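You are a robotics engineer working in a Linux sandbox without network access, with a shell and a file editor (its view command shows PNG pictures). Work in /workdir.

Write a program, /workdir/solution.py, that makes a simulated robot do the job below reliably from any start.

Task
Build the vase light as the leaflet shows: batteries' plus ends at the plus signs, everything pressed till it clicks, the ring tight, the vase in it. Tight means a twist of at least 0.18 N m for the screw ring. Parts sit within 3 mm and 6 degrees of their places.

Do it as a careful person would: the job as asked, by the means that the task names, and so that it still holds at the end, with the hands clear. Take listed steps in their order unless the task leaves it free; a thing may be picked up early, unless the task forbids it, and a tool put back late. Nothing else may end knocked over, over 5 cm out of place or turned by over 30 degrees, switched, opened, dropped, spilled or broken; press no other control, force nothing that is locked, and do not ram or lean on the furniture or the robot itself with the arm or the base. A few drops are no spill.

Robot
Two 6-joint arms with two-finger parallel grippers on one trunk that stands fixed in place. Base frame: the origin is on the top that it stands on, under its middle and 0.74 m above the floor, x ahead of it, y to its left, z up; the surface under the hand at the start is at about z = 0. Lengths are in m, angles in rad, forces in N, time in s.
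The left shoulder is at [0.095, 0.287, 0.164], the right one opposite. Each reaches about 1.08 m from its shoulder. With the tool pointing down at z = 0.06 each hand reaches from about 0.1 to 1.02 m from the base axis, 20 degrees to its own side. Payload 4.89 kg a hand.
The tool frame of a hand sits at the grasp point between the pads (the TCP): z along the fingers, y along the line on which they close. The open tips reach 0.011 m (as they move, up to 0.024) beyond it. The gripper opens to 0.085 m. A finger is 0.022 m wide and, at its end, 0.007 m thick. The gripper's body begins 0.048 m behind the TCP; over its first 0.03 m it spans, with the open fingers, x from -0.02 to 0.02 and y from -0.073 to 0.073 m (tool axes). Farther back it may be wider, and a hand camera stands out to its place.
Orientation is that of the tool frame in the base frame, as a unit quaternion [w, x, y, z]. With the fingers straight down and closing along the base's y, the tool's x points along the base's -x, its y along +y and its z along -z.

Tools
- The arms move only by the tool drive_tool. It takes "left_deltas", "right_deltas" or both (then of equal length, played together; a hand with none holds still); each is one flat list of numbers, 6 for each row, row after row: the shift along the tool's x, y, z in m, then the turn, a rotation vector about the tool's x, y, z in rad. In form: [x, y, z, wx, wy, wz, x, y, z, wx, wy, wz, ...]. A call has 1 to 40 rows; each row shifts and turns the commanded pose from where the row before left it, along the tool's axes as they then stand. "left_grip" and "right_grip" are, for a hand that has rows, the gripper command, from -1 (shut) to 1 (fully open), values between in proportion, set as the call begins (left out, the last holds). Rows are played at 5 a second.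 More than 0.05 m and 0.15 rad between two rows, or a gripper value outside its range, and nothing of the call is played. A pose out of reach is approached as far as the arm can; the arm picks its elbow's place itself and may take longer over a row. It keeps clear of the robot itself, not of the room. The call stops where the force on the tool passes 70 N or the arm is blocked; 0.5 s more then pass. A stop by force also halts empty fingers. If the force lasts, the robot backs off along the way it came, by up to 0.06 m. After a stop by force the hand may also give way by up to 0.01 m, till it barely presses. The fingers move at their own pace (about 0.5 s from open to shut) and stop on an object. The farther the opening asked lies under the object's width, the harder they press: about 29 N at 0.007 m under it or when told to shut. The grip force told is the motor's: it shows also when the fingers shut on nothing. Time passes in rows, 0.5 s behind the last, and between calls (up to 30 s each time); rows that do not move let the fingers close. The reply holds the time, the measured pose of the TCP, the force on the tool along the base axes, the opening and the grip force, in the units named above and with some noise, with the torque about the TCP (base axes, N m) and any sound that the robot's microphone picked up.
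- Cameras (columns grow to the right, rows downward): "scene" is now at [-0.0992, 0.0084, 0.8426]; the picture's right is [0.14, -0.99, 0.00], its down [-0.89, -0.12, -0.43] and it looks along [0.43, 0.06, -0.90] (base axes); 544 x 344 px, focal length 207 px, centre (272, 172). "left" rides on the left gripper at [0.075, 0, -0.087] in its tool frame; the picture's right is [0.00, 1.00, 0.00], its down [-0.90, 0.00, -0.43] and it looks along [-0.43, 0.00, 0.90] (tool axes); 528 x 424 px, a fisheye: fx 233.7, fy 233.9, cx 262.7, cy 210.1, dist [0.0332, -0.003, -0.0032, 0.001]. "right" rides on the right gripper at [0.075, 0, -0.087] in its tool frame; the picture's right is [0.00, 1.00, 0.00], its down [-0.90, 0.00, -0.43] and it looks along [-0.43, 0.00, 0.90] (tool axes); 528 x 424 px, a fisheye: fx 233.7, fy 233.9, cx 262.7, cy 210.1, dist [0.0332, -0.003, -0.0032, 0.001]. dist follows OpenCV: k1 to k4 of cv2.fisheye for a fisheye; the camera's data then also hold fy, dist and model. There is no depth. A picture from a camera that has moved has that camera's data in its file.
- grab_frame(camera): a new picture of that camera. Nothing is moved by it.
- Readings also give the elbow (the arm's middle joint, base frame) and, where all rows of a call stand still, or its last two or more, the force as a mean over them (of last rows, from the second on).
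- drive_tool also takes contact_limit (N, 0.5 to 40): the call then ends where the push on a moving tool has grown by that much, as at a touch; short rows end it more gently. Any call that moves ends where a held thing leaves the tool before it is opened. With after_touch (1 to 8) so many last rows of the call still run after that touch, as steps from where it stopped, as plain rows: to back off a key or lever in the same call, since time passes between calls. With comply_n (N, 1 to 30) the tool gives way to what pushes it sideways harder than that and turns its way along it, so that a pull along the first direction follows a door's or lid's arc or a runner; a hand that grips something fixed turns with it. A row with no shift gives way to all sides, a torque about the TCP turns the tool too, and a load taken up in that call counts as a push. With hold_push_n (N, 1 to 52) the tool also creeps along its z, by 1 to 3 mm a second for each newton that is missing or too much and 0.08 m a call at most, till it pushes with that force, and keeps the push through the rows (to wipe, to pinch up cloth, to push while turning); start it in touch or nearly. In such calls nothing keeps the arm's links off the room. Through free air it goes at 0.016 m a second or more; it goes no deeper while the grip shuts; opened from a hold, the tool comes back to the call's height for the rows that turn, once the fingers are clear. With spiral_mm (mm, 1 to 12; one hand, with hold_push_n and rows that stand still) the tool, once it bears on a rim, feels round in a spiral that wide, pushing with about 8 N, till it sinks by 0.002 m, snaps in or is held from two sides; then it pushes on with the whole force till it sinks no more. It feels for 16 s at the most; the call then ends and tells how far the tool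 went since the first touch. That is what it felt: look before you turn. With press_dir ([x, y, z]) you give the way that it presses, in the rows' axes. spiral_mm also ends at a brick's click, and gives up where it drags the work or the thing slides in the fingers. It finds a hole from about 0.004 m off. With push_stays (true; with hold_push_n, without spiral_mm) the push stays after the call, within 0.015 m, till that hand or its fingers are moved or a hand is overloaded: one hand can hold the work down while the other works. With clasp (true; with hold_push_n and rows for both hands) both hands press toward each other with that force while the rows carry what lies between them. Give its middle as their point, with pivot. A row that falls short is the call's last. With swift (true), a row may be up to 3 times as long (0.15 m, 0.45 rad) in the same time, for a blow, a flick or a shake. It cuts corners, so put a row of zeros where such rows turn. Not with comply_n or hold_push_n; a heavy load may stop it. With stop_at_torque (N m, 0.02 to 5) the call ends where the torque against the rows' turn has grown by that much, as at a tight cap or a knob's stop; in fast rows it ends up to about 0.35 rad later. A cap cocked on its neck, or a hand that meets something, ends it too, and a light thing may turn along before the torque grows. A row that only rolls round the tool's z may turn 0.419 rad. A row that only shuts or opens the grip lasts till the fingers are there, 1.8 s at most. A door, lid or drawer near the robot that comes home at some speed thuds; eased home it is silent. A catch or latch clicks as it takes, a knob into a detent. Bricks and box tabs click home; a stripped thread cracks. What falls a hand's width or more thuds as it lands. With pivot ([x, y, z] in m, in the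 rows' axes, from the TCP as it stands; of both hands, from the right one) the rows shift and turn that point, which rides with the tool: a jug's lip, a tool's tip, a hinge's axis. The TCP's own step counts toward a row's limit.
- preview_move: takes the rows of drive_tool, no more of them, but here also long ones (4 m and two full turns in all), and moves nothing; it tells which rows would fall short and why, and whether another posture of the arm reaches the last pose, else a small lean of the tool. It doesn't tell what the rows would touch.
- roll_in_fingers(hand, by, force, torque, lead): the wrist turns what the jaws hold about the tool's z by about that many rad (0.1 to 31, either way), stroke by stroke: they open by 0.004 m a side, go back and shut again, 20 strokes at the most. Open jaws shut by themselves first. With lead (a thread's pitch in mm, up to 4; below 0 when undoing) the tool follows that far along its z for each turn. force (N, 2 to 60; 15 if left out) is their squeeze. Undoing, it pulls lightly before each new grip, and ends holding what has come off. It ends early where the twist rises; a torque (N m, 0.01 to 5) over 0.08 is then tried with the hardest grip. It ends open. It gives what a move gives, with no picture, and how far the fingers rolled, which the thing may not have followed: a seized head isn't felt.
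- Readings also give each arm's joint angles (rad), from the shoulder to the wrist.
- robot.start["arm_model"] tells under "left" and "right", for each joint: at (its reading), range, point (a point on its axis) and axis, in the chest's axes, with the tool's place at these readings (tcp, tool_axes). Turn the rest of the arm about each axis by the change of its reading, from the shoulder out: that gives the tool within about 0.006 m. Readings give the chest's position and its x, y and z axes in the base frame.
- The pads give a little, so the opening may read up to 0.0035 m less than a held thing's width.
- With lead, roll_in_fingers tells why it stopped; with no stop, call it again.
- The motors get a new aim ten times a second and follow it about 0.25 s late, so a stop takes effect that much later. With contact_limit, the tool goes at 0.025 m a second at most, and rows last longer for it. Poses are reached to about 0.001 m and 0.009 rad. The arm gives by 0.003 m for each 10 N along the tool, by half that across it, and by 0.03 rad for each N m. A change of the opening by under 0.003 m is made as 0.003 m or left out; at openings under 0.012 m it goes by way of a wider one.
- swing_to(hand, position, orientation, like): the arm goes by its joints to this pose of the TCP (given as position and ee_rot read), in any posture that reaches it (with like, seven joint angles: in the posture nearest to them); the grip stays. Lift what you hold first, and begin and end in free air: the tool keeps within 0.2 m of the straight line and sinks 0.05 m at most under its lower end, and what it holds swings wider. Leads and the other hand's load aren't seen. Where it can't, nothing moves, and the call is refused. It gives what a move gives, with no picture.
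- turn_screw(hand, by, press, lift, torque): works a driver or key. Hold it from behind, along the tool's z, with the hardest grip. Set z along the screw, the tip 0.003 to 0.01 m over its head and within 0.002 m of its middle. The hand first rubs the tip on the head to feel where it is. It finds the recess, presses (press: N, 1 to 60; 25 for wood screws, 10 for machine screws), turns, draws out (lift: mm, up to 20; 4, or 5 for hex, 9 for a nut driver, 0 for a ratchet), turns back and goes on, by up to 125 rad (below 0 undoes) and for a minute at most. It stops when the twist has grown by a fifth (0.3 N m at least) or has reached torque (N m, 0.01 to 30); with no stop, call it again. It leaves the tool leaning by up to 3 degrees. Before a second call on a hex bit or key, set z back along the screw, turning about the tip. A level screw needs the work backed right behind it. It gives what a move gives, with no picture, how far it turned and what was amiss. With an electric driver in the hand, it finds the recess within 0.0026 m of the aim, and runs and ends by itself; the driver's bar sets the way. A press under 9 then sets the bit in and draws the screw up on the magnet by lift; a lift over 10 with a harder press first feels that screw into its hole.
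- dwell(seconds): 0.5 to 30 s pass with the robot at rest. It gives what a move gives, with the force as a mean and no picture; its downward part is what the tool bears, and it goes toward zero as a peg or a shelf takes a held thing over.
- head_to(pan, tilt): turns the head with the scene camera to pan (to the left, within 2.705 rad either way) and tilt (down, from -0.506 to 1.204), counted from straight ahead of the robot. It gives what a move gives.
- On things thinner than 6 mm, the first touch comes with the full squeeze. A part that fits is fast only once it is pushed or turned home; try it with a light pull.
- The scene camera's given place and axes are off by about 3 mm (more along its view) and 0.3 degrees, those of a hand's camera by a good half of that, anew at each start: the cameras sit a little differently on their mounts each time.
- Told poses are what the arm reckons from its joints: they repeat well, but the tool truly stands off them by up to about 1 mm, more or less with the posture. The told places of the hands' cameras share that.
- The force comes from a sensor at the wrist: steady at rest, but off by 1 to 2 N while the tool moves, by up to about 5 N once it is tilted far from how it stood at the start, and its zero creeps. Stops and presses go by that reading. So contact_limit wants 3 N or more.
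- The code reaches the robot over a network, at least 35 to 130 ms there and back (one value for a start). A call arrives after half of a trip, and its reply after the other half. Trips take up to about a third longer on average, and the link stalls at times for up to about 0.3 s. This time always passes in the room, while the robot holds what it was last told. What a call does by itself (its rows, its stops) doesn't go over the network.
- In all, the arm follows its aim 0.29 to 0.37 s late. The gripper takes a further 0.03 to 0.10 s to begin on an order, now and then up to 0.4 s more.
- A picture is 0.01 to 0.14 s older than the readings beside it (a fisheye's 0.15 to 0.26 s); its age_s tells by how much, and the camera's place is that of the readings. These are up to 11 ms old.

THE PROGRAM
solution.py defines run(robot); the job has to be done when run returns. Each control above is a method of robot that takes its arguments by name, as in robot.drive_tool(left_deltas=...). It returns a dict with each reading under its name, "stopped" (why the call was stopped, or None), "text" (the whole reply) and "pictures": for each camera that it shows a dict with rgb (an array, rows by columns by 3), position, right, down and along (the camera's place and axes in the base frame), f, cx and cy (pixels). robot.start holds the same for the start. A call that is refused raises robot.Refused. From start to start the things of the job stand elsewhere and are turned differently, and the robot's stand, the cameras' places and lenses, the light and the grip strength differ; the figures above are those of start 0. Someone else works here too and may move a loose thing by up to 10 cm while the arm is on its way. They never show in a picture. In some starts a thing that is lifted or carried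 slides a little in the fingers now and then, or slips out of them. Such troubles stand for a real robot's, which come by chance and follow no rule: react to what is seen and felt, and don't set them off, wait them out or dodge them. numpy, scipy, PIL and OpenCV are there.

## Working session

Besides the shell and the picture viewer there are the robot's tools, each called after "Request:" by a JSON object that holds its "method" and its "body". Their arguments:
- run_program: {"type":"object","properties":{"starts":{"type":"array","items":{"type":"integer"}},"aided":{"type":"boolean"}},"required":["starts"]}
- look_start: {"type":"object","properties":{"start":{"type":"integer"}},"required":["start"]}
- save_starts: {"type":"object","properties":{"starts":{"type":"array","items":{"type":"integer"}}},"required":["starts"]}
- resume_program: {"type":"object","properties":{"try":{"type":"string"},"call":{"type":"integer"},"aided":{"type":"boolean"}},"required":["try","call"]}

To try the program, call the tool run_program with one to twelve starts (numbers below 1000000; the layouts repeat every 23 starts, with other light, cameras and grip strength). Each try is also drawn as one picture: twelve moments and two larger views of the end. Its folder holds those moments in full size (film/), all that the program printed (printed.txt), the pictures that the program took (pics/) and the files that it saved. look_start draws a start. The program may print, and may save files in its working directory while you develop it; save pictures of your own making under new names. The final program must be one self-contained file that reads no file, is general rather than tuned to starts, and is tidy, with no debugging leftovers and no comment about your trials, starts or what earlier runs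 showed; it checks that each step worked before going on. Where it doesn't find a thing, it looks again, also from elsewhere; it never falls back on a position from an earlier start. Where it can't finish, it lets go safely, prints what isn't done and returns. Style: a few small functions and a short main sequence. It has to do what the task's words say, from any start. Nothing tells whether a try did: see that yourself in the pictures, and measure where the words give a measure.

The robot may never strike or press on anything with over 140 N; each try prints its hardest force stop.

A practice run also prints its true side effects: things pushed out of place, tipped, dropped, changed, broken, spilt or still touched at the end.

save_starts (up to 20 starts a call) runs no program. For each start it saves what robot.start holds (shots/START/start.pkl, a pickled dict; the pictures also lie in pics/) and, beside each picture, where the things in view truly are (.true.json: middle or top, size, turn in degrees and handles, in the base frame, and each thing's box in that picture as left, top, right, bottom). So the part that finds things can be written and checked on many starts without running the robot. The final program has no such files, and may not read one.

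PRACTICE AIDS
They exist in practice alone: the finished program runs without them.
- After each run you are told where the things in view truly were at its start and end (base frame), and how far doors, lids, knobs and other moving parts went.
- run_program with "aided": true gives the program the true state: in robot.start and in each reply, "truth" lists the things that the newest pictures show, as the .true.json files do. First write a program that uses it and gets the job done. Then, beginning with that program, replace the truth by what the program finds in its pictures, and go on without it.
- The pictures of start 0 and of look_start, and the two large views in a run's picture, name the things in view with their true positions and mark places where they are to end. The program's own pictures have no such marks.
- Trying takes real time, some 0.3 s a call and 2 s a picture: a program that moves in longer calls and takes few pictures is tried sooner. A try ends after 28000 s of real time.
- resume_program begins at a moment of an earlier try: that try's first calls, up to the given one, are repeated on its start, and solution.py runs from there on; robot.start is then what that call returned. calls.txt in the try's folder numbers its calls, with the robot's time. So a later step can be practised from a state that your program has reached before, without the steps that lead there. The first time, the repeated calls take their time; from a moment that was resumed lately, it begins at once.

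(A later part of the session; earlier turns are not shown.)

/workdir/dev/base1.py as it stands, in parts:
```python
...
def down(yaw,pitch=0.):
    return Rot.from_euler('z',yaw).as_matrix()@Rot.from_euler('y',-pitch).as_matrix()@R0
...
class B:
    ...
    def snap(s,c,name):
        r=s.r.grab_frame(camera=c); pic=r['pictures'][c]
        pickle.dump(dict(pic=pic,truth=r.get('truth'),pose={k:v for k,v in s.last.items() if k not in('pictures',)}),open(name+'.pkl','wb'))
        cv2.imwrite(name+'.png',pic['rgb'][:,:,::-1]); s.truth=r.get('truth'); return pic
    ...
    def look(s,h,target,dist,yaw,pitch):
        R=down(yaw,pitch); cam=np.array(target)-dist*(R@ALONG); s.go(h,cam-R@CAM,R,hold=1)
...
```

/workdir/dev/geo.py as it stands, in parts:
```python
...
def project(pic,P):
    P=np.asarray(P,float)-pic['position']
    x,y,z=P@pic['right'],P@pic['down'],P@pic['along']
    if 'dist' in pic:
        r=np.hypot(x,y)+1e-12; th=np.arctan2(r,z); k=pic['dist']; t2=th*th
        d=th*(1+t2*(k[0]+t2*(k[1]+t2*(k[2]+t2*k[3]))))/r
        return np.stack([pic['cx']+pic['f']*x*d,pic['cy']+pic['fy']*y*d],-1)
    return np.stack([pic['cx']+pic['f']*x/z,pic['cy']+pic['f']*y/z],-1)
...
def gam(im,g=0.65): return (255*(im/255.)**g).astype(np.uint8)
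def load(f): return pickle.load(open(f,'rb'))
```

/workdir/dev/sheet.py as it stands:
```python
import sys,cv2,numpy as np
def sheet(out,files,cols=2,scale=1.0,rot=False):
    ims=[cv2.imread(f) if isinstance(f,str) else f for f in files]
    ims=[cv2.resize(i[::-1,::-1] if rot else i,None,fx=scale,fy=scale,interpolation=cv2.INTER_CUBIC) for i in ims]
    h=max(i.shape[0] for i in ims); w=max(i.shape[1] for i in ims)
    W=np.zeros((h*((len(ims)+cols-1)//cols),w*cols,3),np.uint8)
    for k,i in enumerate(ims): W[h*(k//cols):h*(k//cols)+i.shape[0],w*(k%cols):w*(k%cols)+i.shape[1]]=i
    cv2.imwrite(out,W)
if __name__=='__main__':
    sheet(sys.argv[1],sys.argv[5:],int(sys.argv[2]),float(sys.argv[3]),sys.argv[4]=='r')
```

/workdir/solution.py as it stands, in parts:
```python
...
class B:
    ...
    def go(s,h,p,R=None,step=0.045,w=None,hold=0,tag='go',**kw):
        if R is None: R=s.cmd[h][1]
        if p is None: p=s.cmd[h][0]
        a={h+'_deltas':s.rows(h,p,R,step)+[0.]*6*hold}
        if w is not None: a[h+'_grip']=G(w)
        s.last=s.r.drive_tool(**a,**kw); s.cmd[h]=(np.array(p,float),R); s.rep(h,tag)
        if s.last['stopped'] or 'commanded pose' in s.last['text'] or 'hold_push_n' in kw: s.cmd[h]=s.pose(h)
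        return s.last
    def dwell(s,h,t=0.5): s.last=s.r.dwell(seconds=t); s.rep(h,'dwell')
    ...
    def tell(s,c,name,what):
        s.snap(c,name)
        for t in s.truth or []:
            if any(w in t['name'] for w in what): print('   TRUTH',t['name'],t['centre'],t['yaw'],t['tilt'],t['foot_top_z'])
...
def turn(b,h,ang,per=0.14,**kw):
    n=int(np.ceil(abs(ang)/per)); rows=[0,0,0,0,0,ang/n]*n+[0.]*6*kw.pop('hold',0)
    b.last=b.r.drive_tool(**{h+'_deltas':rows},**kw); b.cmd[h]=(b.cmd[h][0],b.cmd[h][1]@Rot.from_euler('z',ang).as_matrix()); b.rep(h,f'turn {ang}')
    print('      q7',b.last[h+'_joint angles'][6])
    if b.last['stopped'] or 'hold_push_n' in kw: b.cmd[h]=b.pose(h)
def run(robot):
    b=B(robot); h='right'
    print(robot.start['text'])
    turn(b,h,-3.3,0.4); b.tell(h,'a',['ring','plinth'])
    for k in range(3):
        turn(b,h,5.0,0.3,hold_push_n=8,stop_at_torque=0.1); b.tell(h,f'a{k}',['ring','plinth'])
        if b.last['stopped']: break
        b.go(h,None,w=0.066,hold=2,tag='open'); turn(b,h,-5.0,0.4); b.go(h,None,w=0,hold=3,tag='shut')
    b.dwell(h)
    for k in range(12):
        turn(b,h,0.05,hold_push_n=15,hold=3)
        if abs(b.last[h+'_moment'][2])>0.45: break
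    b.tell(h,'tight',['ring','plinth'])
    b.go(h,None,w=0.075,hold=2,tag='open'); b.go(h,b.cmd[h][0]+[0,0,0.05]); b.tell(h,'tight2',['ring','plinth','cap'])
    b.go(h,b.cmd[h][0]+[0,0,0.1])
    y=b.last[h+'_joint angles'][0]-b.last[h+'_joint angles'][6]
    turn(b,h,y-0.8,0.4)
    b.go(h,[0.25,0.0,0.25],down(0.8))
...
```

```bash
cd /workdir; R=$(ls -d runs/* | tail -1); echo $R; grep -vE '^(go|fine|left|right|chest)' $R/printed.txt | sed -E 's/ err \[[^]]*\] \[[^]]*\]//; s/stopped in row ([0-9]+).*as much as was asked;.*got/TOUCH/' | cut -c1-420; grep allow $R/printed.txt
```

```text
runs/009_start0
t: 264.0
head pan, tilt: [0.138, 1.126]
TOUCH
turn -3.3 r [0.1725 0.112  0.0694] F [0.2, -0.7, -0.1] M [-0.1, 0.02, -0.48] w 0.0542 28.6 t 267.2
      q7 -2.175
   TRUTH walnut plinth [0.202, 0.173, 0.021] -121.0 0 [0.0, 0.042]
   TRUTH screw ring [0.181, 0.113, 0.056] 52.0 0 [0.04, 0.072]
turn 5.0 r [0.1731 0.1138 0.069 ] F [-0.7, -4.0, 1.7] M [0.1, 0.02, -0.04] w 0.0538 28.9 t 269.0 stopped in row 4 (right hand): the torque grew by the amount asked; the commanded pose is now the measured one
      q7 -1.213
   TRUTH walnut plinth [0.201, 0.167, 0.021] -122.0 0 [0.0, 0.042]
   TRUTH screw ring [0.179, 0.108, 0.056] -2.0 0 [0.04, 0.072]
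dwell r [0.173  0.1138 0.069 ] F [-2.4, -3.7, 1.9] M [0.0, -0.04, -0.07] w 0.0538 28.8 t 270.1
turn 0.05 r [0.1733 0.1141 0.0689] F [-3.0, -6.9, 14.6] M [-0.02, 0.04, -0.02] w 0.0538 28.8 t 271.7
      q7 -1.18
turn 0.05 r [0.1737 0.1144 0.0687] F [-0.2, -7.0, 14.3] M [0.06, 0.03, 0.0] w 0.0538 28.5 t 273.2
      q7 -1.124
turn 0.05 r [0.174  0.1147 0.0687] F [-0.2, -6.0, 13.5] M [-0.11, 0.05, 0.0] w 0.0538 28.4 t 274.8
      q7 -1.08
turn 0.05 r [0.1746 0.1149 0.0689] F [0.9, -3.7, 15.2] M [-0.11, 0.01, 0.03] w 0.0538 28.4 t 276.3
      q7 -1.026
turn 0.05 r [0.1749 0.1151 0.0689] F [1.3, -2.9, 12.8] M [-0.12, 0.05, 0.04] w 0.0538 28.7 t 277.9
      q7 -0.977
turn 0.05 r [0.1752 0.1154 0.0688] F [1.2, -3.6, 15.3] M [-0.11, 0.02, 0.04] w 0.0538 28.6 t 279.4
      q7 -0.927
turn 0.05 r [0.1755 0.1156 0.0688] F [4.9, -2.5, 14.0] M [-0.17, 0.13, 0.06] w 0.0538 28.3 t 281.0
      q7 -0.878
turn 0.05 r [0.1758 0.1159 0.0686] F [4.3, -2.9, 14.5] M [-0.17, -0.15, 0.06] w 0.0538 28.5 t 282.5
      q7 -0.831
turn 0.05 r [0.1762 0.116  0.0686] F [6.2, 1.1, 13.0] M [-0.12, 0.23, 0.08] w 0.0538 28.9 t 284.1
      q7 -0.785
turn 0.05 r [0.1766 0.1161 0.0686] F [7.1, 1.3, 13.1] M [-0.13, 0.07, 0.09] w 0.0538 28.2 t 285.6
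      q7 -0.731
turn 0.05 r [0.177  0.1162 0.0686] F [6.3, 0.5, 15.9] M [-0.15, -0.12, 0.1] w 0.0538 28.8 t 287.1
      q7 -0.684
turn 0.05 r [0.1775 0.1161 0.0685] F [9.8, 1.6, 12.9] M [-0.13, -0.1, 0.12] w 0.0538 28.5 t 288.7
      q7 -0.632
   TRUTH walnut plinth [0.201, 0.167, 0.021] -122.0 0 [0.0, 0.042]
   TRUTH screw ring [0.179, 0.108, 0.056] -36.0 0 [0.039, 0.072]
open r [0.1775 0.1161 0.0684] F [-0.2, 0.1, -0.2] M [-0.01, -0.01, 0.0] w 0.0757 0.1 t 291.1
   TRUTH walnut plinth [0.201, 0.167, 0.021] -122.0 0 [0.0, 0.042]
   TRUTH diffuser cap [0.178, 0.108, 0.05] 16.0 0 [0.042, 0.057]
   TRUTH screw ring [0.179, 0.108, 0.056] -36.0 0 [0.04, 0.072]
turn 0.9440000000000002 r [0.1746 0.1149 0.212 ] F [0.1, -0.2, 1.0] M [0.05, 0.01, -0.01] w 0.0757 0.1 t 295.1
      q7 0.314
grip r [0.1233 0.2592 0.0241] F [-0.4, -0.4, -0.3] M [0.07, -0.04, 0.01] w 0.0211 28.9 t 306.2
touch r [0.223  0.0655 0.0536] F [-0.2, -0.1, 0.9] M [0.02, -0.04, 0.01] w 0.0211 28.5 t 316.8 TOUCH
probe r [0.223  0.0655 0.0536] F [-0.9, -0.8, 3.9] M [0.05, -0.05, 0.03] w 0.0211 28.8 t 318.2
probe r [0.223  0.0655 0.0535] F [-0.7, -1.5, 6.1] M [0.08, 0.06, 0.05] w 0.0211 28.5 t 319.5
probe r [0.2231 0.0655 0.0535] F [-1.5, -2.3, 8.7] M [0.1, 0.05, 0.03] w 0.0211 29.0 t 320.9
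probe r [0.2231 0.0655 0.0534] F [-1.7, -2.8, 11.4] M [0.09, 0.13, 0.06] w 0.0211 28.9 t 322.2
probe r [0.2229 0.0655 0.0535] F [0.9, -4.2, 14.1] M [0.22, 0.1, 0.03] w 0.0211 29.0 t 323.6
probe r [0.223  0.0655 0.0534] F [-2.0, -5.0, 16.0] M [0.19, 0.18, 0.04] w 0.0211 29.3 t 324.9
probe r [0.223  0.0655 0.0534] F [-2.5, -5.4, 19.1] M [0.15, 0.23, 0.04] w 0.0211 28.7 t 326.2
probe r [0.223  0.0655 0.0534] F [-0.1, -6.2, 20.7] M [0.23, 0.16, 0.06] w 0.0211 29.2 t 327.6
probe r [0.2231 0.0655 0.0533] F [-3.2, -7.3, 24.2] M [0.25, 0.31, 0.07] w 0.0211 29.0 t 328.9
   TRUTH walnut plinth [0.201, 0.167, 0.021] -122.0 0 [0.0, 0.042]
   TRUTH dimmer knob [0.223, 0.066, 0.038] 109.0 1 [0.029, 0.046]
open r [0.2221 0.0658 0.0529] F [-0.1, 0.2, 0.2] M [-0.01, -0.01, 0.0] w 0.0324 0.0 t 330.3
   TRUTH walnut plinth [0.201, 0.167, 0.021] -122.0 0 [0.0, 0.042]
   TRUTH dimmer knob [0.225, 0.056, 0.009] 111.0 0 [0.0, 0.017]
grip r [ 0.3683 -0.207   0.1123] F [-0.2, -0.1, 2.3] M [0.04, 0.01, 0.01] w 0.0343 28.7 t 342.1
touch r [0.1723 0.1122 0.1835] F [-0.5, -0.2, 1.1] M [0.07, -0.05, 0.01] w 0.0343 28.7 t 351.5 TOUCH
probe r [0.1723 0.1122 0.1834] F [-0.5, -0.3, 3.6] M [0.01, -0.04, 0.01] w 0.0343 28.9 t 352.8
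probe r [0.1724 0.1122 0.1834] F [-0.6, -0.3, 5.6] M [-0.07, -0.01, 0.01] w 0.0343 28.3 t 354.2
probe r [0.1725 0.1123 0.1834] F [-0.5, -1.3, 8.2] M [-0.03, 0.02, 0.01] w 0.0343 28.8 t 355.5
   TRUTH walnut plinth [0.201, 0.167, 0.021] -122.0 0 [0.0, 0.042]
   TRUTH orange bud vase [0.172, 0.112, 0.129] -107.0 0 [0.071, 0.187]
open r [0.1724 0.1122 0.1834] F [-0.1, -0.4, 0.6] M [0.07, 0.0, 0.0] w 0.0605 0.0 t 356.9
   TRUTH walnut plinth [0.201, 0.167, 0.021] -122.0 0 [0.0, 0.042]
   TRUTH orange bud vase [0.383, -0.032, 0.058] -99.0 1 [0.0, 0.116]
right joints allow a turn about the tool's z of: [1.92, -4.014]
```

```bash
cd /workdir; R=runs/009_start0; ls $R/film; python3 dev/sheet.py pics/a.png 3 1 n $R/v_over.png $R/v_in.png $R/v_done.png $R/film/09* $R/film/10* $R/film/11*
```

```text
00_0s.png
01_24s.png
02_40s.png
03_63s.png
04_87s.png
05_110s.png
06_130s.png
07_162s.png
08_202s.png
09_249s.png
10_295s.png
11_358s.png
```

View /workdir/pics/a.png

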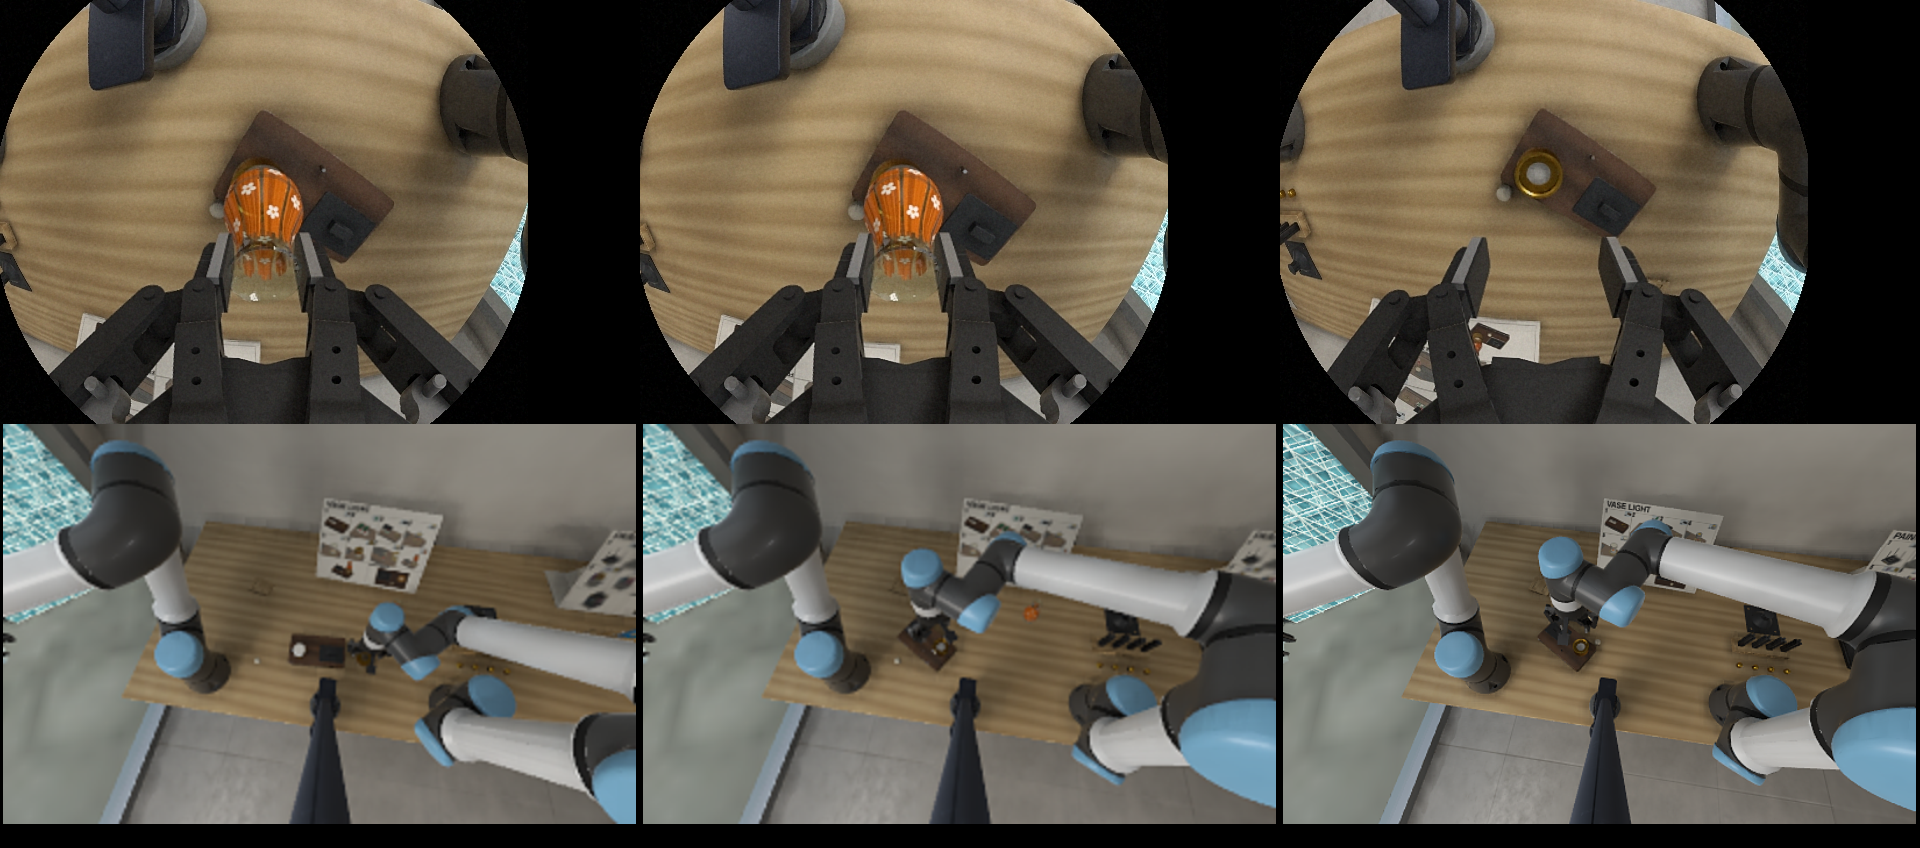

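```bash
cd /workdir; python3 - <<'E'
s=open('solution.py').read()
a=s.index("    print(robot.start['text'])"); b=s.index("    b.dwell(h)\n    for k in range(12)")
s=s[:a]+'''    turn(b,h,1.8,0.3,hold_push_n=8,stop_at_torque=0.1); b.tell(h,'a',['ring','plinth'])
    for k in range(3):
        b.go(h,None,w=0.066,hold=2,tag='open'); turn(b,h,-5.0,0.4); b.go(h,None,w=0,hold=3,tag='shut')
        turn(b,h,5.0,0.2,hold_push_n=12,stop_at_torque=0.12); b.tell(h,f'a{k}',['ring','plinth'])
        if b.last['stopped']: break
'''+s[b:]
open('solution.py','w').write(s)
E
```

```text
(no output)
```

Request:
{"method": "resume_program", "body": {"try": "runs/008_start0", "call": 194, "aided": true}}

```text
start 0: the program ran to its end; ended at 393 s after 89 calls; force stops 0; side effects: none; picture: runs/010_start0/film.png
truly, at the start (base frame, m): walnut plinth middle [0.187, 0.051, 0.021], turned 93.0 degrees; diffuser cap middle [0.28, -0.123, 0.008], turned -128.0 degrees; orange bud vase middle [0.368, -0.207, 0.058], turned -107.0 degrees; battery middle [0.446, 0.343, 0.015], turned -104.0 degrees; battery middle [0.436, 0.301, 0.015], turned -104.0 degrees; battery cover middle [0.319, 0.299, 0.01], turned 30.0 degrees; lamp puck middle [0.416, -0.083, 0.012], turned 98.0 degrees; screw ring middle [0.186, -0.12, 0.016], turned -94.0 degrees; dimmer knob middle [0.123, 0.259, 0.009], turned -167.0 degrees; leaflet middle [0.608, -0.11, 0.133], turned -94.0 degrees; cell holder middle [0.441, 0.323, 0.006], turned -104.0 degrees
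truly, at the end (base frame, m): walnut plinth middle [0.187, 0.051, 0.021], turned 93.0 degrees; diffuser cap middle [0.171, 0.113, 0.05], turned -129.0 degrees; orange bud vase middle [0.172, 0.112, 0.118], turned -107.0 degrees; battery cover middle [0.177, -0.002, 0.037], turned 93.0 degrees; screw ring middle [0.171, 0.112, 0.052], turned -102.0 degrees; dimmer knob middle [0.222, 0.065, 0.039], turned 109.0 degrees; cell holder middle [0.441, 0.323, 0.006], turned -104.0 degrees
.3] M [-0.11, -0.01, 0.01] w 0.0605 0.1 t 369.7
fine r [ 0.368  -0.2073  0.1369] err [-1.7 -0.4  1.9] [-4. -6. -4.] F [0.1, 1.0, 0.0] M [-0.13, 0.02, 0.01] w 0.0605 0.0 t 370.6
go r [ 0.3684 -0.2073  0.1118] err [-1.3 -0.4  1.8] [-4. -4. -4.] F [0.0, -0.1, 0.4] M [0.04, 0.01, 0.01] w 0.0605 0.1 t 372.0
grip r [ 0.3685 -0.2074  0.1119] err [-1.2 -0.5  1.9] [-4. -6. -4.] F [-0.2, 0.4, 0.6] M [-0.05, -0.01, 0.01] w 0.0343 29.1 t 373.7
go r [ 0.3657 -0.2066  0.2016] err [-2.3  0.4  1.6] [-4. -6. -4.] F [-0.4, 0.0, -0.5] M [0.01, -0.05, 0.0] w 0.0343 28.5 t 375.1
go r [ 0.3656 -0.2068  0.2214] err [-2.4  0.2  1.4] [-4. -6. -4.] F [0.1, 0.4, -0.8] M [-0.04, 0.01, -0.01] w 0.0343 28.8 t 376.0
go r [0.1709 0.1135 0.1999] err [-1.1  1.  -0.1] [-6. -6. -4.] F [-0.2, 0.3, -0.6] M [-0.01, -0.03, 0.01] w 0.0343 28.8 t 378.6
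go r [0.1709 0.1136 0.1998] err [-1.1  1.1 -0.2] [-6. -6. -4.] F [-0.3, -0.5, -0.5] M [0.09, -0.04, 0.01] w 0.0343 28.7 t 379.5
go r [0.1709 0.1137 0.1906] err [-1.1  1.2  0.6] [-6. -6. -4.] F [0.2, -0.2, -0.7] M [0.05, 0.04, 0.02] w 0.0343 29.0 t 380.4
fine r [0.172  0.1127 0.1901] err [-1.   1.4  0.1] [-6. -6. -4.] F [-0.4, 0.2, -0.1] M [-0.01, -0.04, 0.01] w 0.0343 28.6 t 381.4
touch r [0.1721 0.1121 0.1718] err [-0.9  0.8 21.8] [-6. -6. -4.] F [0.0, -0.4, 1.5] M [0.09, 0.0, 0.02] w 0.0343 28.3 t 384.5 stopped in row 13 (right hand): the force on the tool changed by as much as was asked; the commanded pose now lies on the row's line, as far along as the tool got
probe r [0.1721 0.1121 0.1718] err [0. 0. 1.] [0. 0. 0.] F [0.1, -0.9, 3.2] M [0.09, 0.05, 0.01] w 0.0343 28.0 t 385.9
probe r [0.1722 0.1121 0.1718] err [0.1 0.  2. ] [0. 0. 0.] F [-0.5, -1.7, 5.4] M [0.12, 0.0, 0.01] w 0.0343 28.6 t 387.2
probe r [0.1722 0.1122 0.1718] err [0.1 0.1 3. ] [0. 0. 0.] F [-0.1, -1.8, 7.9] M [0.05, 0.1, 0.01] w 0.0343 28.9 t 388.6
probe r [0.1723 0.1123 0.1717] err [0.2 0.2 3.9] [0. 0. 0.] F [-0.5, -2.5, 10.4] M [0.06, 0.07, 0.01] w 0.0343 28.9 t 389.9
   TRUTH walnut plinth [0.187, 0.051, 0.021] 93.0 0 [0.0, 0.042]
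   TRUTH orange bud vase [0.172, 0.112, 0.118] -107.0 0 [0.06, 0.175]
open r [0.1722 0.1121 0.172 ] err [-0.1 -0.2  0.3] [0. 0. 0.] F [0.4, 0.3, -0.3] M [-0.03, 0.06, 0.01] w 0.0605 0.0 t 391.3
go r [0.1728 0.1122 0.2314] err [ 0.5 -0.1 -0.3] [ 2. -0.  0.] F [0.0, 0.1, 0.1] M [-0.01, 0.0, 0.0] w 0.0605 0.0 t 392.4
   TRUTH walnut plinth [0.187, 0.051, 0.021] 93.0 0 [0.0, 0.042]
   TRUTH orange bud vase [0.172, 0.112, 0.118] -107.0 0 [0.06, 0.175]
```

```bash
cd /workdir; R=$(ls -d runs/* | tail -1); echo $R; grep -vE '^(go|fine|left|right|chest)' $R/printed.txt | sed -E 's/ err \[[^]]*\] \[[^]]*\]//; s/stopped in row ([0-9]+).*as much as was asked;.*got/TOUCH/' | cut -c1-420
```

```text
runs/010_start0
turn 1.8 r [0.1727 0.1124 0.0684] F [-0.2, 2.1, 4.7] M [0.03, 0.01, 0.04] w 0.0558 27.6 t 265.9
      q7 2.913
   TRUTH walnut plinth [0.187, 0.051, 0.021] 93.0 0 [0.0, 0.042]
   TRUTH screw ring [0.172, 0.112, 0.055] 160.0 0 [0.039, 0.071]
open r [0.1727 0.1124 0.0683] F [-0.2, -0.1, 0.3] M [0.02, -0.02, 0.01] w 0.0659 0.0 t 268.2
turn -5.0 r [0.1723 0.1117 0.0659] F [0.3, -0.4, 0.8] M [0.07, 0.05, 0.01] w 0.0659 0.2 t 271.5
      q7 -2.086
shut r [0.1721 0.1114 0.0662] F [-0.3, 0.4, 0.7] M [-0.03, -0.03, 0.0] w 0.0558 28.3 t 273.2
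turn 5.0 r [0.1724 0.1112 0.0644] F [-1.6, -6.7, 11.6] M [0.0, -0.02, 0.04] w 0.0558 28.6 t 279.0
      q7 2.915
   TRUTH walnut plinth [0.187, 0.05, 0.021] 93.0 0 [0.0, 0.042]
   TRUTH screw ring [0.172, 0.112, 0.054] -127.0 0 [0.038, 0.07]
open r [0.1724 0.1112 0.0644] F [0.1, -0.3, 0.6] M [0.06, 0.02, 0.01] w 0.0659 0.2 t 281.0
turn -5.0 r [0.1722 0.1122 0.06  ] F [0.0, -0.3, 0.6] M [0.05, 0.0, 0.01] w 0.0659 0.1 t 284.4
      q7 -2.087
shut r [0.172  0.1117 0.0601] F [-0.5, -0.3, 1.7] M [-0.38, 0.07, 0.03] w 0.055 29.0 t 286.1
turn 5.0 r [0.1721 0.1118 0.0585] F [-1.8, -4.4, 12.9] M [0.0, 0.02, 0.04] w 0.055 28.2 t 292.2
      q7 2.909
   TRUTH walnut plinth [0.187, 0.05, 0.021] 93.0 0 [0.0, 0.042]
   TRUTH screw ring [0.172, 0.112, 0.052] -55.0 0 [0.036, 0.068]
open r [0.1722 0.1119 0.0585] F [-0.1, -0.4, 0.0] M [0.08, -0.02, 0.01] w 0.0663 0.2 t 294.3
turn -5.0 r [0.172  0.1116 0.0541] F [0.2, 0.7, 0.5] M [-0.09, 0.04, 0.01] w 0.0663 0.1 t 297.6
      q7 -2.087
shut r [0.1717 0.1115 0.0544] F [-0.1, -2.2, 0.4] M [-0.5, -0.06, -0.01] w 0.0562 29.2 t 299.4
turn 5.0 r [0.1716 0.1115 0.0517] F [-0.9, -0.2, 0.5] M [-0.04, -0.08, -0.04] w 0.055 25.6 t 301.1 stopped in row 6 (right hand): the torque grew by the amount asked; the commanded pose is now the measured one
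      q7 -1.243
   TRUTH walnut plinth [0.187, 0.05, 0.021] 93.0 0 [0.0, 0.042]
   TRUTH screw ring [0.171, 0.112, 0.052] -94.0 0 [0.036, 0.068]
dwell r [0.1716 0.1114 0.0517] F [0.5, 0.2, 0.4] M [0.08, 0.07, 0.0] w 0.055 25.6 t 302.2
turn 0.05 r [0.1717 0.1119 0.0498] F [-1.4, -4.4, 9.0] M [0.07, 0.03, -0.01] w 0.0542 24.5 t 303.8
      q7 -1.21
turn 0.05 r [0.1719 0.1116 0.0498] F [-1.6, -6.8, 16.4] M [-0.31, 0.29, 0.16] w 0.0542 24.5 t 305.3
      q7 -1.171
turn 0.05 r [0.172  0.1115 0.0498] F [-1.6, -7.1, 16.5] M [-0.19, 0.31, 0.26] w 0.0538 23.1 t 307.0
      q7 -1.124
turn 0.05 r [0.172  0.1115 0.0498] F [-3.0, -6.0, 15.3] M [-0.19, -0.01, 0.34] w 0.0538 23.4 t 308.6
      q7 -1.077
turn 0.05 r [0.172  0.1114 0.0498] F [-2.0, -6.7, 15.7] M [-0.23, 0.18, 0.51] w 0.0538 22.7 t 310.2
      q7 -1.028
   TRUTH walnut plinth [0.187, 0.05, 0.021] 93.0 0 [0.0, 0.042]
   TRUTH screw ring [0.171, 0.112, 0.052] -102.0 0 [0.036, 0.068]
open r [0.172  0.1114 0.0498] F [0.4, 0.1, 0.0] M [-0.01, 0.06, 0.0] w 0.0753 0.1 t 312.6
   TRUTH walnut plinth [0.187, 0.05, 0.021] 93.0 0 [0.0, 0.042]
   TRUTH diffuser cap [0.171, 0.112, 0.05] -129.0 0 [0.042, 0.057]
   TRUTH screw ring [0.171, 0.112, 0.052] -102.0 0 [0.036, 0.068]
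turn 1.332 r [0.1721 0.1114 0.1929] F [0.6, 0.0, 0.1] M [0.02, 0.09, 0.01] w 0.0753 0.1 t 316.7
      q7 0.318
grip r [0.1234 0.2594 0.0242] F [0.2, -0.6, 0.4] M [0.1, 0.03, 0.02] w 0.0211 28.8 t 327.9
touch r [0.2224 0.065  0.0629] F [0.0, 0.1, 0.9] M [-0.02, 0.02, 0.01] w 0.0211 29.0 t 337.5 TOUCH
probe r [0.2224 0.0648 0.0624] F [-0.3, -1.5, 2.0] M [-0.03, 0.0, 0.0] w 0.0211 29.1 t 338.9
probe r [0.2224 0.0648 0.0624] F [-0.2, -1.6, 1.9] M [-0.04, 0.01, 0.0] w 0.0211 29.1 t 340.2
probe r [0.2223 0.0646 0.0606] F [0.4, -4.5, 1.9] M [-0.04, 0.02, 0.01] w 0.0211 28.9 t 341.6
probe r [0.2223 0.0647 0.06  ] F [0.1, -4.8, 1.9] M [-0.04, -0.02, 0.01] w 0.0211 28.9 t 342.9
probe r [0.2221 0.0647 0.0593] F [0.2, -4.7, 1.8] M [-0.08, 0.02, 0.02] w 0.0211 28.5 t 344.2
probe r [0.2221 0.0648 0.0572] F [0.3, -4.5, 1.6] M [-0.09, 0.03, 0.01] w 0.0211 28.8 t 345.6
probe r [0.2224 0.0647 0.0564] F [0.3, -0.9, -0.1] M [0.02, 0.04, 0.01] w 0.0211 28.7 t 346.9
probe r [0.2222 0.0649 0.0556] F [0.0, -0.1, 0.7] M [0.0, 0.0, 0.01] w 0.0211 29.1 t 348.3
probe r [0.2222 0.0649 0.0556] F [0.2, -0.3, 2.9] M [-0.04, 0.07, 0.0] w 0.0211 29.1 t 349.6
probe r [0.2223 0.0649 0.0555] F [-0.3, -1.3, 5.4] M [-0.01, 0.06, 0.0] w 0.0211 28.8 t 350.9
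probe r [0.2223 0.0649 0.0555] F [-1.1, -2.1, 8.3] M [-0.01, 0.02, 0.01] w 0.0211 28.6 t 352.3
probe r [0.2223 0.0649 0.0554] F [-1.1, -2.8, 10.5] M [-0.03, 0.09, 0.0] w 0.0211 29.3 t 353.6
probe r [0.2223 0.0649 0.0554] F [-1.6, -3.5, 13.4] M [-0.05, 0.08, 0.01] w 0.0211 29.6 t 355.0
probe r [0.2223 0.0649 0.0553] F [-2.0, -4.3, 16.3] M [-0.04, 0.09, 0.01] w 0.0211 28.5 t 356.3
probe r [0.2222 0.0646 0.0544] F [-2.2, -5.2, 16.9] M [-0.11, 0.1, 0.03] w 0.0211 29.4 t 357.7 heard: snap
probe r [0.2222 0.0646 0.0539] F [-1.6, -7.2, 18.4] M [-0.17, 0.09, 0.01] w 0.0211 28.8 t 359.0
probe r [0.2221 0.0646 0.0535] F [-1.7, -8.3, 20.0] M [-0.12, 0.09, 0.01] w 0.0211 28.9 t 360.4
probe r [0.2221 0.0646 0.0535] F [-2.3, -8.5, 22.4] M [-0.17, 0.07, 0.01] w 0.0211 29.2 t 361.7
   TRUTH walnut plinth [0.187, 0.051, 0.021] 93.0 0 [0.0, 0.042]
   TRUTH dimmer knob [0.222, 0.065, 0.039] 109.0 0 [0.03, 0.047]
open r [0.2222 0.0647 0.0535] F [0.4, 0.2, 0.1] M [-0.01, 0.07, 0.02] w 0.0316 0.1 t 363.1
   TRUTH walnut plinth [0.187, 0.051, 0.021] 93.0 0 [0.0, 0.042]
   TRUTH dimmer knob [0.222, 0.065, 0.039] 109.0 0 [0.03, 0.047]
grip r [ 0.3685 -0.2074  0.1119] F [-0.2, 0.4, 0.6] M [-0.05, -0.01, 0.01] w 0.0343 29.1 t 373.7
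touch r [0.1721 0.1121 0.1718] F [0.0, -0.4, 1.5] M [0.09, 0.0, 0.02] w 0.0343 28.3 t 384.5 TOUCH
probe r [0.1721 0.1121 0.1718] F [0.1, -0.9, 3.2] M [0.09, 0.05, 0.01] w 0.0343 28.0 t 385.9
probe r [0.1722 0.1121 0.1718] F [-0.5, -1.7, 5.4] M [0.12, 0.0, 0.01] w 0.0343 28.6 t 387.2
probe r [0.1722 0.1122 0.1718] F [-0.1, -1.8, 7.9] M [0.05, 0.1, 0.01] w 0.0343 28.9 t 388.6
probe r [0.1723 0.1123 0.1717] F [-0.5, -2.5, 10.4] M [0.06, 0.07, 0.01] w 0.0343 28.9 t 389.9
   TRUTH walnut plinth [0.187, 0.051, 0.021] 93.0 0 [0.0, 0.042]
   TRUTH orange bud vase [0.172, 0.112, 0.118] -107.0 0 [0.06, 0.175]
open r [0.1722 0.1121 0.172 ] F [0.4, 0.3, -0.3] M [-0.03, 0.06, 0.01] w 0.0605 0.0 t 391.3
   TRUTH walnut plinth [0.187, 0.051, 0.021] 93.0 0 [0.0, 0.042]
   TRUTH orange bud vase [0.172, 0.112, 0.118] -107.0 0 [0.06, 0.175]
```

```bash
cd /workdir; cat dev/base1.py > solution.py; cat >> solution.py <<'E'
def run(robot):
    b=B(robot); h='right'
    b.go('right',[0.4,-0.15,0.36],down(0))
    for k,(cam,t) in enumerate([([0.3,0.0,0.30],[0,0,0.18]),([0.12,-0.2,0.30],[0,0,0.18]),([0.3,0,0.5],[0,0,0.42])]):
        d=np.subtract(t,cam); yaw=np.arctan2(d[1],d[0]); pitch=np.arctan2(np.hypot(d[0],d[1]),-d[2])-0.445
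        if k==0: b.go(h,[0.35,-0.05,0.3],down(1.6))
        b.look(h,t,np.linalg.norm(d),yaw,pitch); b.snap(h,f'post{k}')
    b.go(h,[0.35,-0.05,0.3],down(1.6)); b.go(h,[0.35,-0.2,0.3],down(0))
    rng=np.random.default_rng(0); out=[]
    def sample(h,n,near):
        for i in range(n):
            c=np.array(near[rng.integers(len(near))]); p=c+[*rng.normal(0,0.07,2),0]; p[2]=rng.choice([0.03,0.03,0.06,0.15,0.25,0.35])
            R=down(rng.uniform(-2,2)+(-0.6 if h=='left' else 0.6),rng.choice([0,0,rng.uniform(-.6,.6)]))
            rows=b.rows(h,p,R,0.005,0.02)
            r=robot.preview_move(**{h+'_deltas':rows})
            out.append(dict(h=h,rows=rows,cmd=b.cmd[h],q={a:b.last[a+'_joint angles'] for a in('left','right')},text=r['text']))
            if i==0: print(r['text'])
    b.go('left',[0.35,0.3,0.25],down(0))
    sample('left',150,[[0.16,0.36,0],[0.2,0.42,0],[0.1,0.28,0],[0.05,0.05,0],[0.3,-0.2,0]])
    sample('right',150,[[0.16,-0.36,0],[0.05,-0.05,0],[0.05,0.1,0],[0.1,0.28,0],[0.3,0.3,0]])
    b.go('left',[0.3,0.65,0.3],down(1.0)); b.go('left',[-0.05,0.72,0.3],down(2.0))
    b.go('right',[0.25,0.1,0.2],down(0.6))
    sample('right',200,[[0.0,0.2,0],[0.05,-0.05,0],[0.05,0.1,0],[0.1,0.3,0],[0.15,0.38,0]])
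    pickle.dump(out,open('prev.pkl','wb'))
    for t in (1.204,0.7):
        r=robot.head_to(pan=0.5,tilt=t); print(r['text'][-200:],list(r['pictures'])); b.snap('scene',f'head{t}')
E
```

```text
(no output)
```

Request:
{"method": "run_program", "body": {"starts": [0]}}

```text
start 0: the program ran to its end; ended at 58 s after 518 calls; force stops 0; side effects: none; picture: runs/011_start0/film.png
truly, at the start (base frame, m): walnut plinth middle [0.187, 0.051, 0.021], turned 93.0 degrees; diffuser cap middle [0.28, -0.123, 0.008], turned -128.0 degrees; orange bud vase middle [0.368, -0.207, 0.058], turned -107.0 degrees; battery middle [0.446, 0.343, 0.015], turned -104.0 degrees; battery middle [0.436, 0.301, 0.015], turned -104.0 degrees; battery cover middle [0.319, 0.299, 0.01], turned 30.0 degrees; lamp puck middle [0.416, -0.083, 0.012], turned 98.0 degrees; screw ring middle [0.186, -0.12, 0.016], turned -94.0 degrees; dimmer knob middle [0.123, 0.259, 0.009], turned -167.0 degrees; leaflet middle [0.608, -0.11, 0.133], turned -94.0 degrees; cell holder middle [0.441, 0.323, 0.006], turned -104.0 degrees
truly, at the end (base frame, m): walnut plinth middle [0.187, 0.051, 0.021], turned 93.0 degrees; diffuser cap middle [0.28, -0.123, 0.008], turned -128.0 degrees; orange bud vase middle [0.368, -0.207, 0.058], turned -107.0 degrees; battery middle [0.446, 0.343, 0.015], turned -104.0 degrees; battery middle [0.436, 0.301, 0.015], turned -104.0 degrees; battery cover middle [0.319, 0.299, 0.01], turned 30.0 degrees; lamp puck middle [0.416, -0.083, 0.012], turned 98.0 degrees; screw ring middle [0.186, -0.12, 0.016], turned -94.0 degrees; dimmer knob middle [0.123, 0.259, 0.009], turned -167.0 degrees; cell holder middle [0.441, 0.323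, 0.006], turned -104.0 degrees; leaflet middle [0.608, -0.11, 0.133], turned -94.0 degrees
go r [ 0.3999 -0.1503  0.3596] err [-0.1 -0.3 -0.4] [ 0. -2. -2.] F [-0.1, -0.5, 0.1] M [0.09, 0.01, 0.0] w 0.085 0.0 t 1.7
go r [ 0.3499 -0.0505  0.2998] err [-0.1 -0.5 -0.2] [-1.  1.  2.] F [-0.4, -0.4, 0.1] M [0.07, -0.07, 0.01] w 0.085 0.1 t 4.8
go r [ 0.1856 -0.0006  0.2862] err [-0.3 -0.6 -0.7] [1. 0. 2.] F [1.6, -1.2, 1.1] M [0.2, 0.08, -0.14] w 0.085 0.1 t 8.2
go r [ 0.0623 -0.1043  0.2764] err [ 0.1 -0.6  0.2] [-2. -3. -3.] F [0.1, -0.4, 1.2] M [0.0, 0.0, -0.1] w 0.085 0.1 t 10.8
go r [ 1.851e-01 -2.000e-04  5.001e-01] err [-0.1 -0.2 -0.5] [-0. -1.  4.] F [1.6, -1.8, 0.7] M [0.23, 0.11, -0.22] w 0.085 0.1 t 13.4
go r [ 0.3499 -0.0511  0.3   ] err [-0.1 -1.1  0. ] [-0.  3. -1.] F [-0.7, -0.3, 0.1] M [0.05, -0.11, 0.02] w 0.085 0.1 t 16.9
go r [ 0.3502 -0.2004  0.3003] err [ 0.2 -0.4  0.3] [-4. -6.  0.] F [-0.2, -0.7, 0.2] M [0.1, -0.03, 0.0] w 0.085 0.0 t 20.1
go l [0.35   0.3    0.2502] err [0.  0.  0.2] [ 2. -2.  0.] F [0.0, -0.3, -0.3] M [0.06, 0.02, -0.03] w 0.085 0.1 t 21.8
left hand would fall short: row 38 (row 38: the arm would meet the other arm; short by 0.011 m and 0.052 rad; no clear posture reaches the last pose from here; it does with the tool turned by [-0.052, -0.262, 0.0] rad about the base axes)
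every row is in reach
go l [0.3001 0.6498 0.2999] err [ 0.1 -0.2 -0.1] [ 0. -4. -3.] F [-0.1, -0.6, -0.2] M [0.09, -0.02, -0.02] w 0.085 0.0 t 39.8
go l [-0.0499  0.7201  0.3002] err [0.1 0.1 0.2] [ 1. -3.  1.] F [-0.2, -0.1, -0.1] M [0.01, -0.02, -0.02] w 0.085 0.1 t 42.1
go r [0.2491 0.0992 0.2001] err [-0.9 -0.8  0.1] [-5. -4. -1.] F [-0.9, 0.2, 0.7] M [0.01, -0.13, 0.0] w 0.085 0.1 t 44.5
right hand would fall short: row 34, 35, 36, 37, 38 (row 34: the arm would meet the other arm; short by 0.009 m and 0.0 rad; no clear posture reaches the last pose from here)
 1.773, 1.941, 1.573, 0.379]
right_elbow: [0.0939, -0.358, 0.5829]
chest position: [0.0001, -0.0, 0.1641]
chest axes: [[1.0, 0.0, 0.0], [0.0, 1.0, 0.0], [0.0, 0.0, 1.0]]
head pan, tilt: [0.501, 1.199] []
 1.773, 1.941, 1.573, 0.379]
right_elbow: [0.0939, -0.358, 0.5829]
chest position: [0.0001, -0.0, 0.1641]
chest axes: [[1.0, 0.0, 0.0], [0.0, 1.0, 0.0], [0.0, 0.0, 1.0]]
head pan, tilt: [0.501, 0.702] []
```

```bash
cd /workdir; R=$(ls -d runs/* | tail -1); echo $R; python3 - <<E
import sys; sys.path.insert(0,'dev')
from geo import *; from sheet import sheet
import re,collections
ims=[]
for k in range(3):
    p=load('$R/'+f'post{k}.pkl')['pic']; print(p['position'])
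    res=0.0012; u,z=np.meshgrid(np.arange(-.25,.25,res),np.arange(.9,-.05,-res))
    P=np.stack([u,0*u,z] if k==1 else [0*u,u,z],-1); q=project(p,P).astype(np.float32)
    im=gam(cv2.remap(p['rgb'],q[...,0],q[...,1],cv2.INTER_CUBIC)).copy()
    for a in np.arange(-.2,.21,.05):
        for c in np.arange(0,.9,.05): cv2.circle(im,(int((a+.25)/res),int((.9-c)/res)),1,(255,255,0) if abs(a)>.01 else (0,255,0),-1); cv2.putText(im,'%.2f'%c,(0,int((.9-c)/res)),0,.35,(255,0,0))
    ims.append(im[:,:,::-1])
sheet('pics/a.png',ims,3)
o=load('$R/prev.pkl'); print(collections.Counter((re.search(r'\(row \d+: ([^;]*);',x['text']) or [0,x['text'][:60]])[1] for x in o))
E
```

```text
runs/011_start0
[ 3.006e-01 -1.000e-04  2.992e-01]
[ 0.1204 -0.2008  0.2999]
[0.3006 0.0005 0.4992]
Counter({'every row is in reach': 198, "the arm would meet the robot's body": 163, 'the arm would meet the other arm': 127, "the arm can't take that pose from this posture": 12})
```

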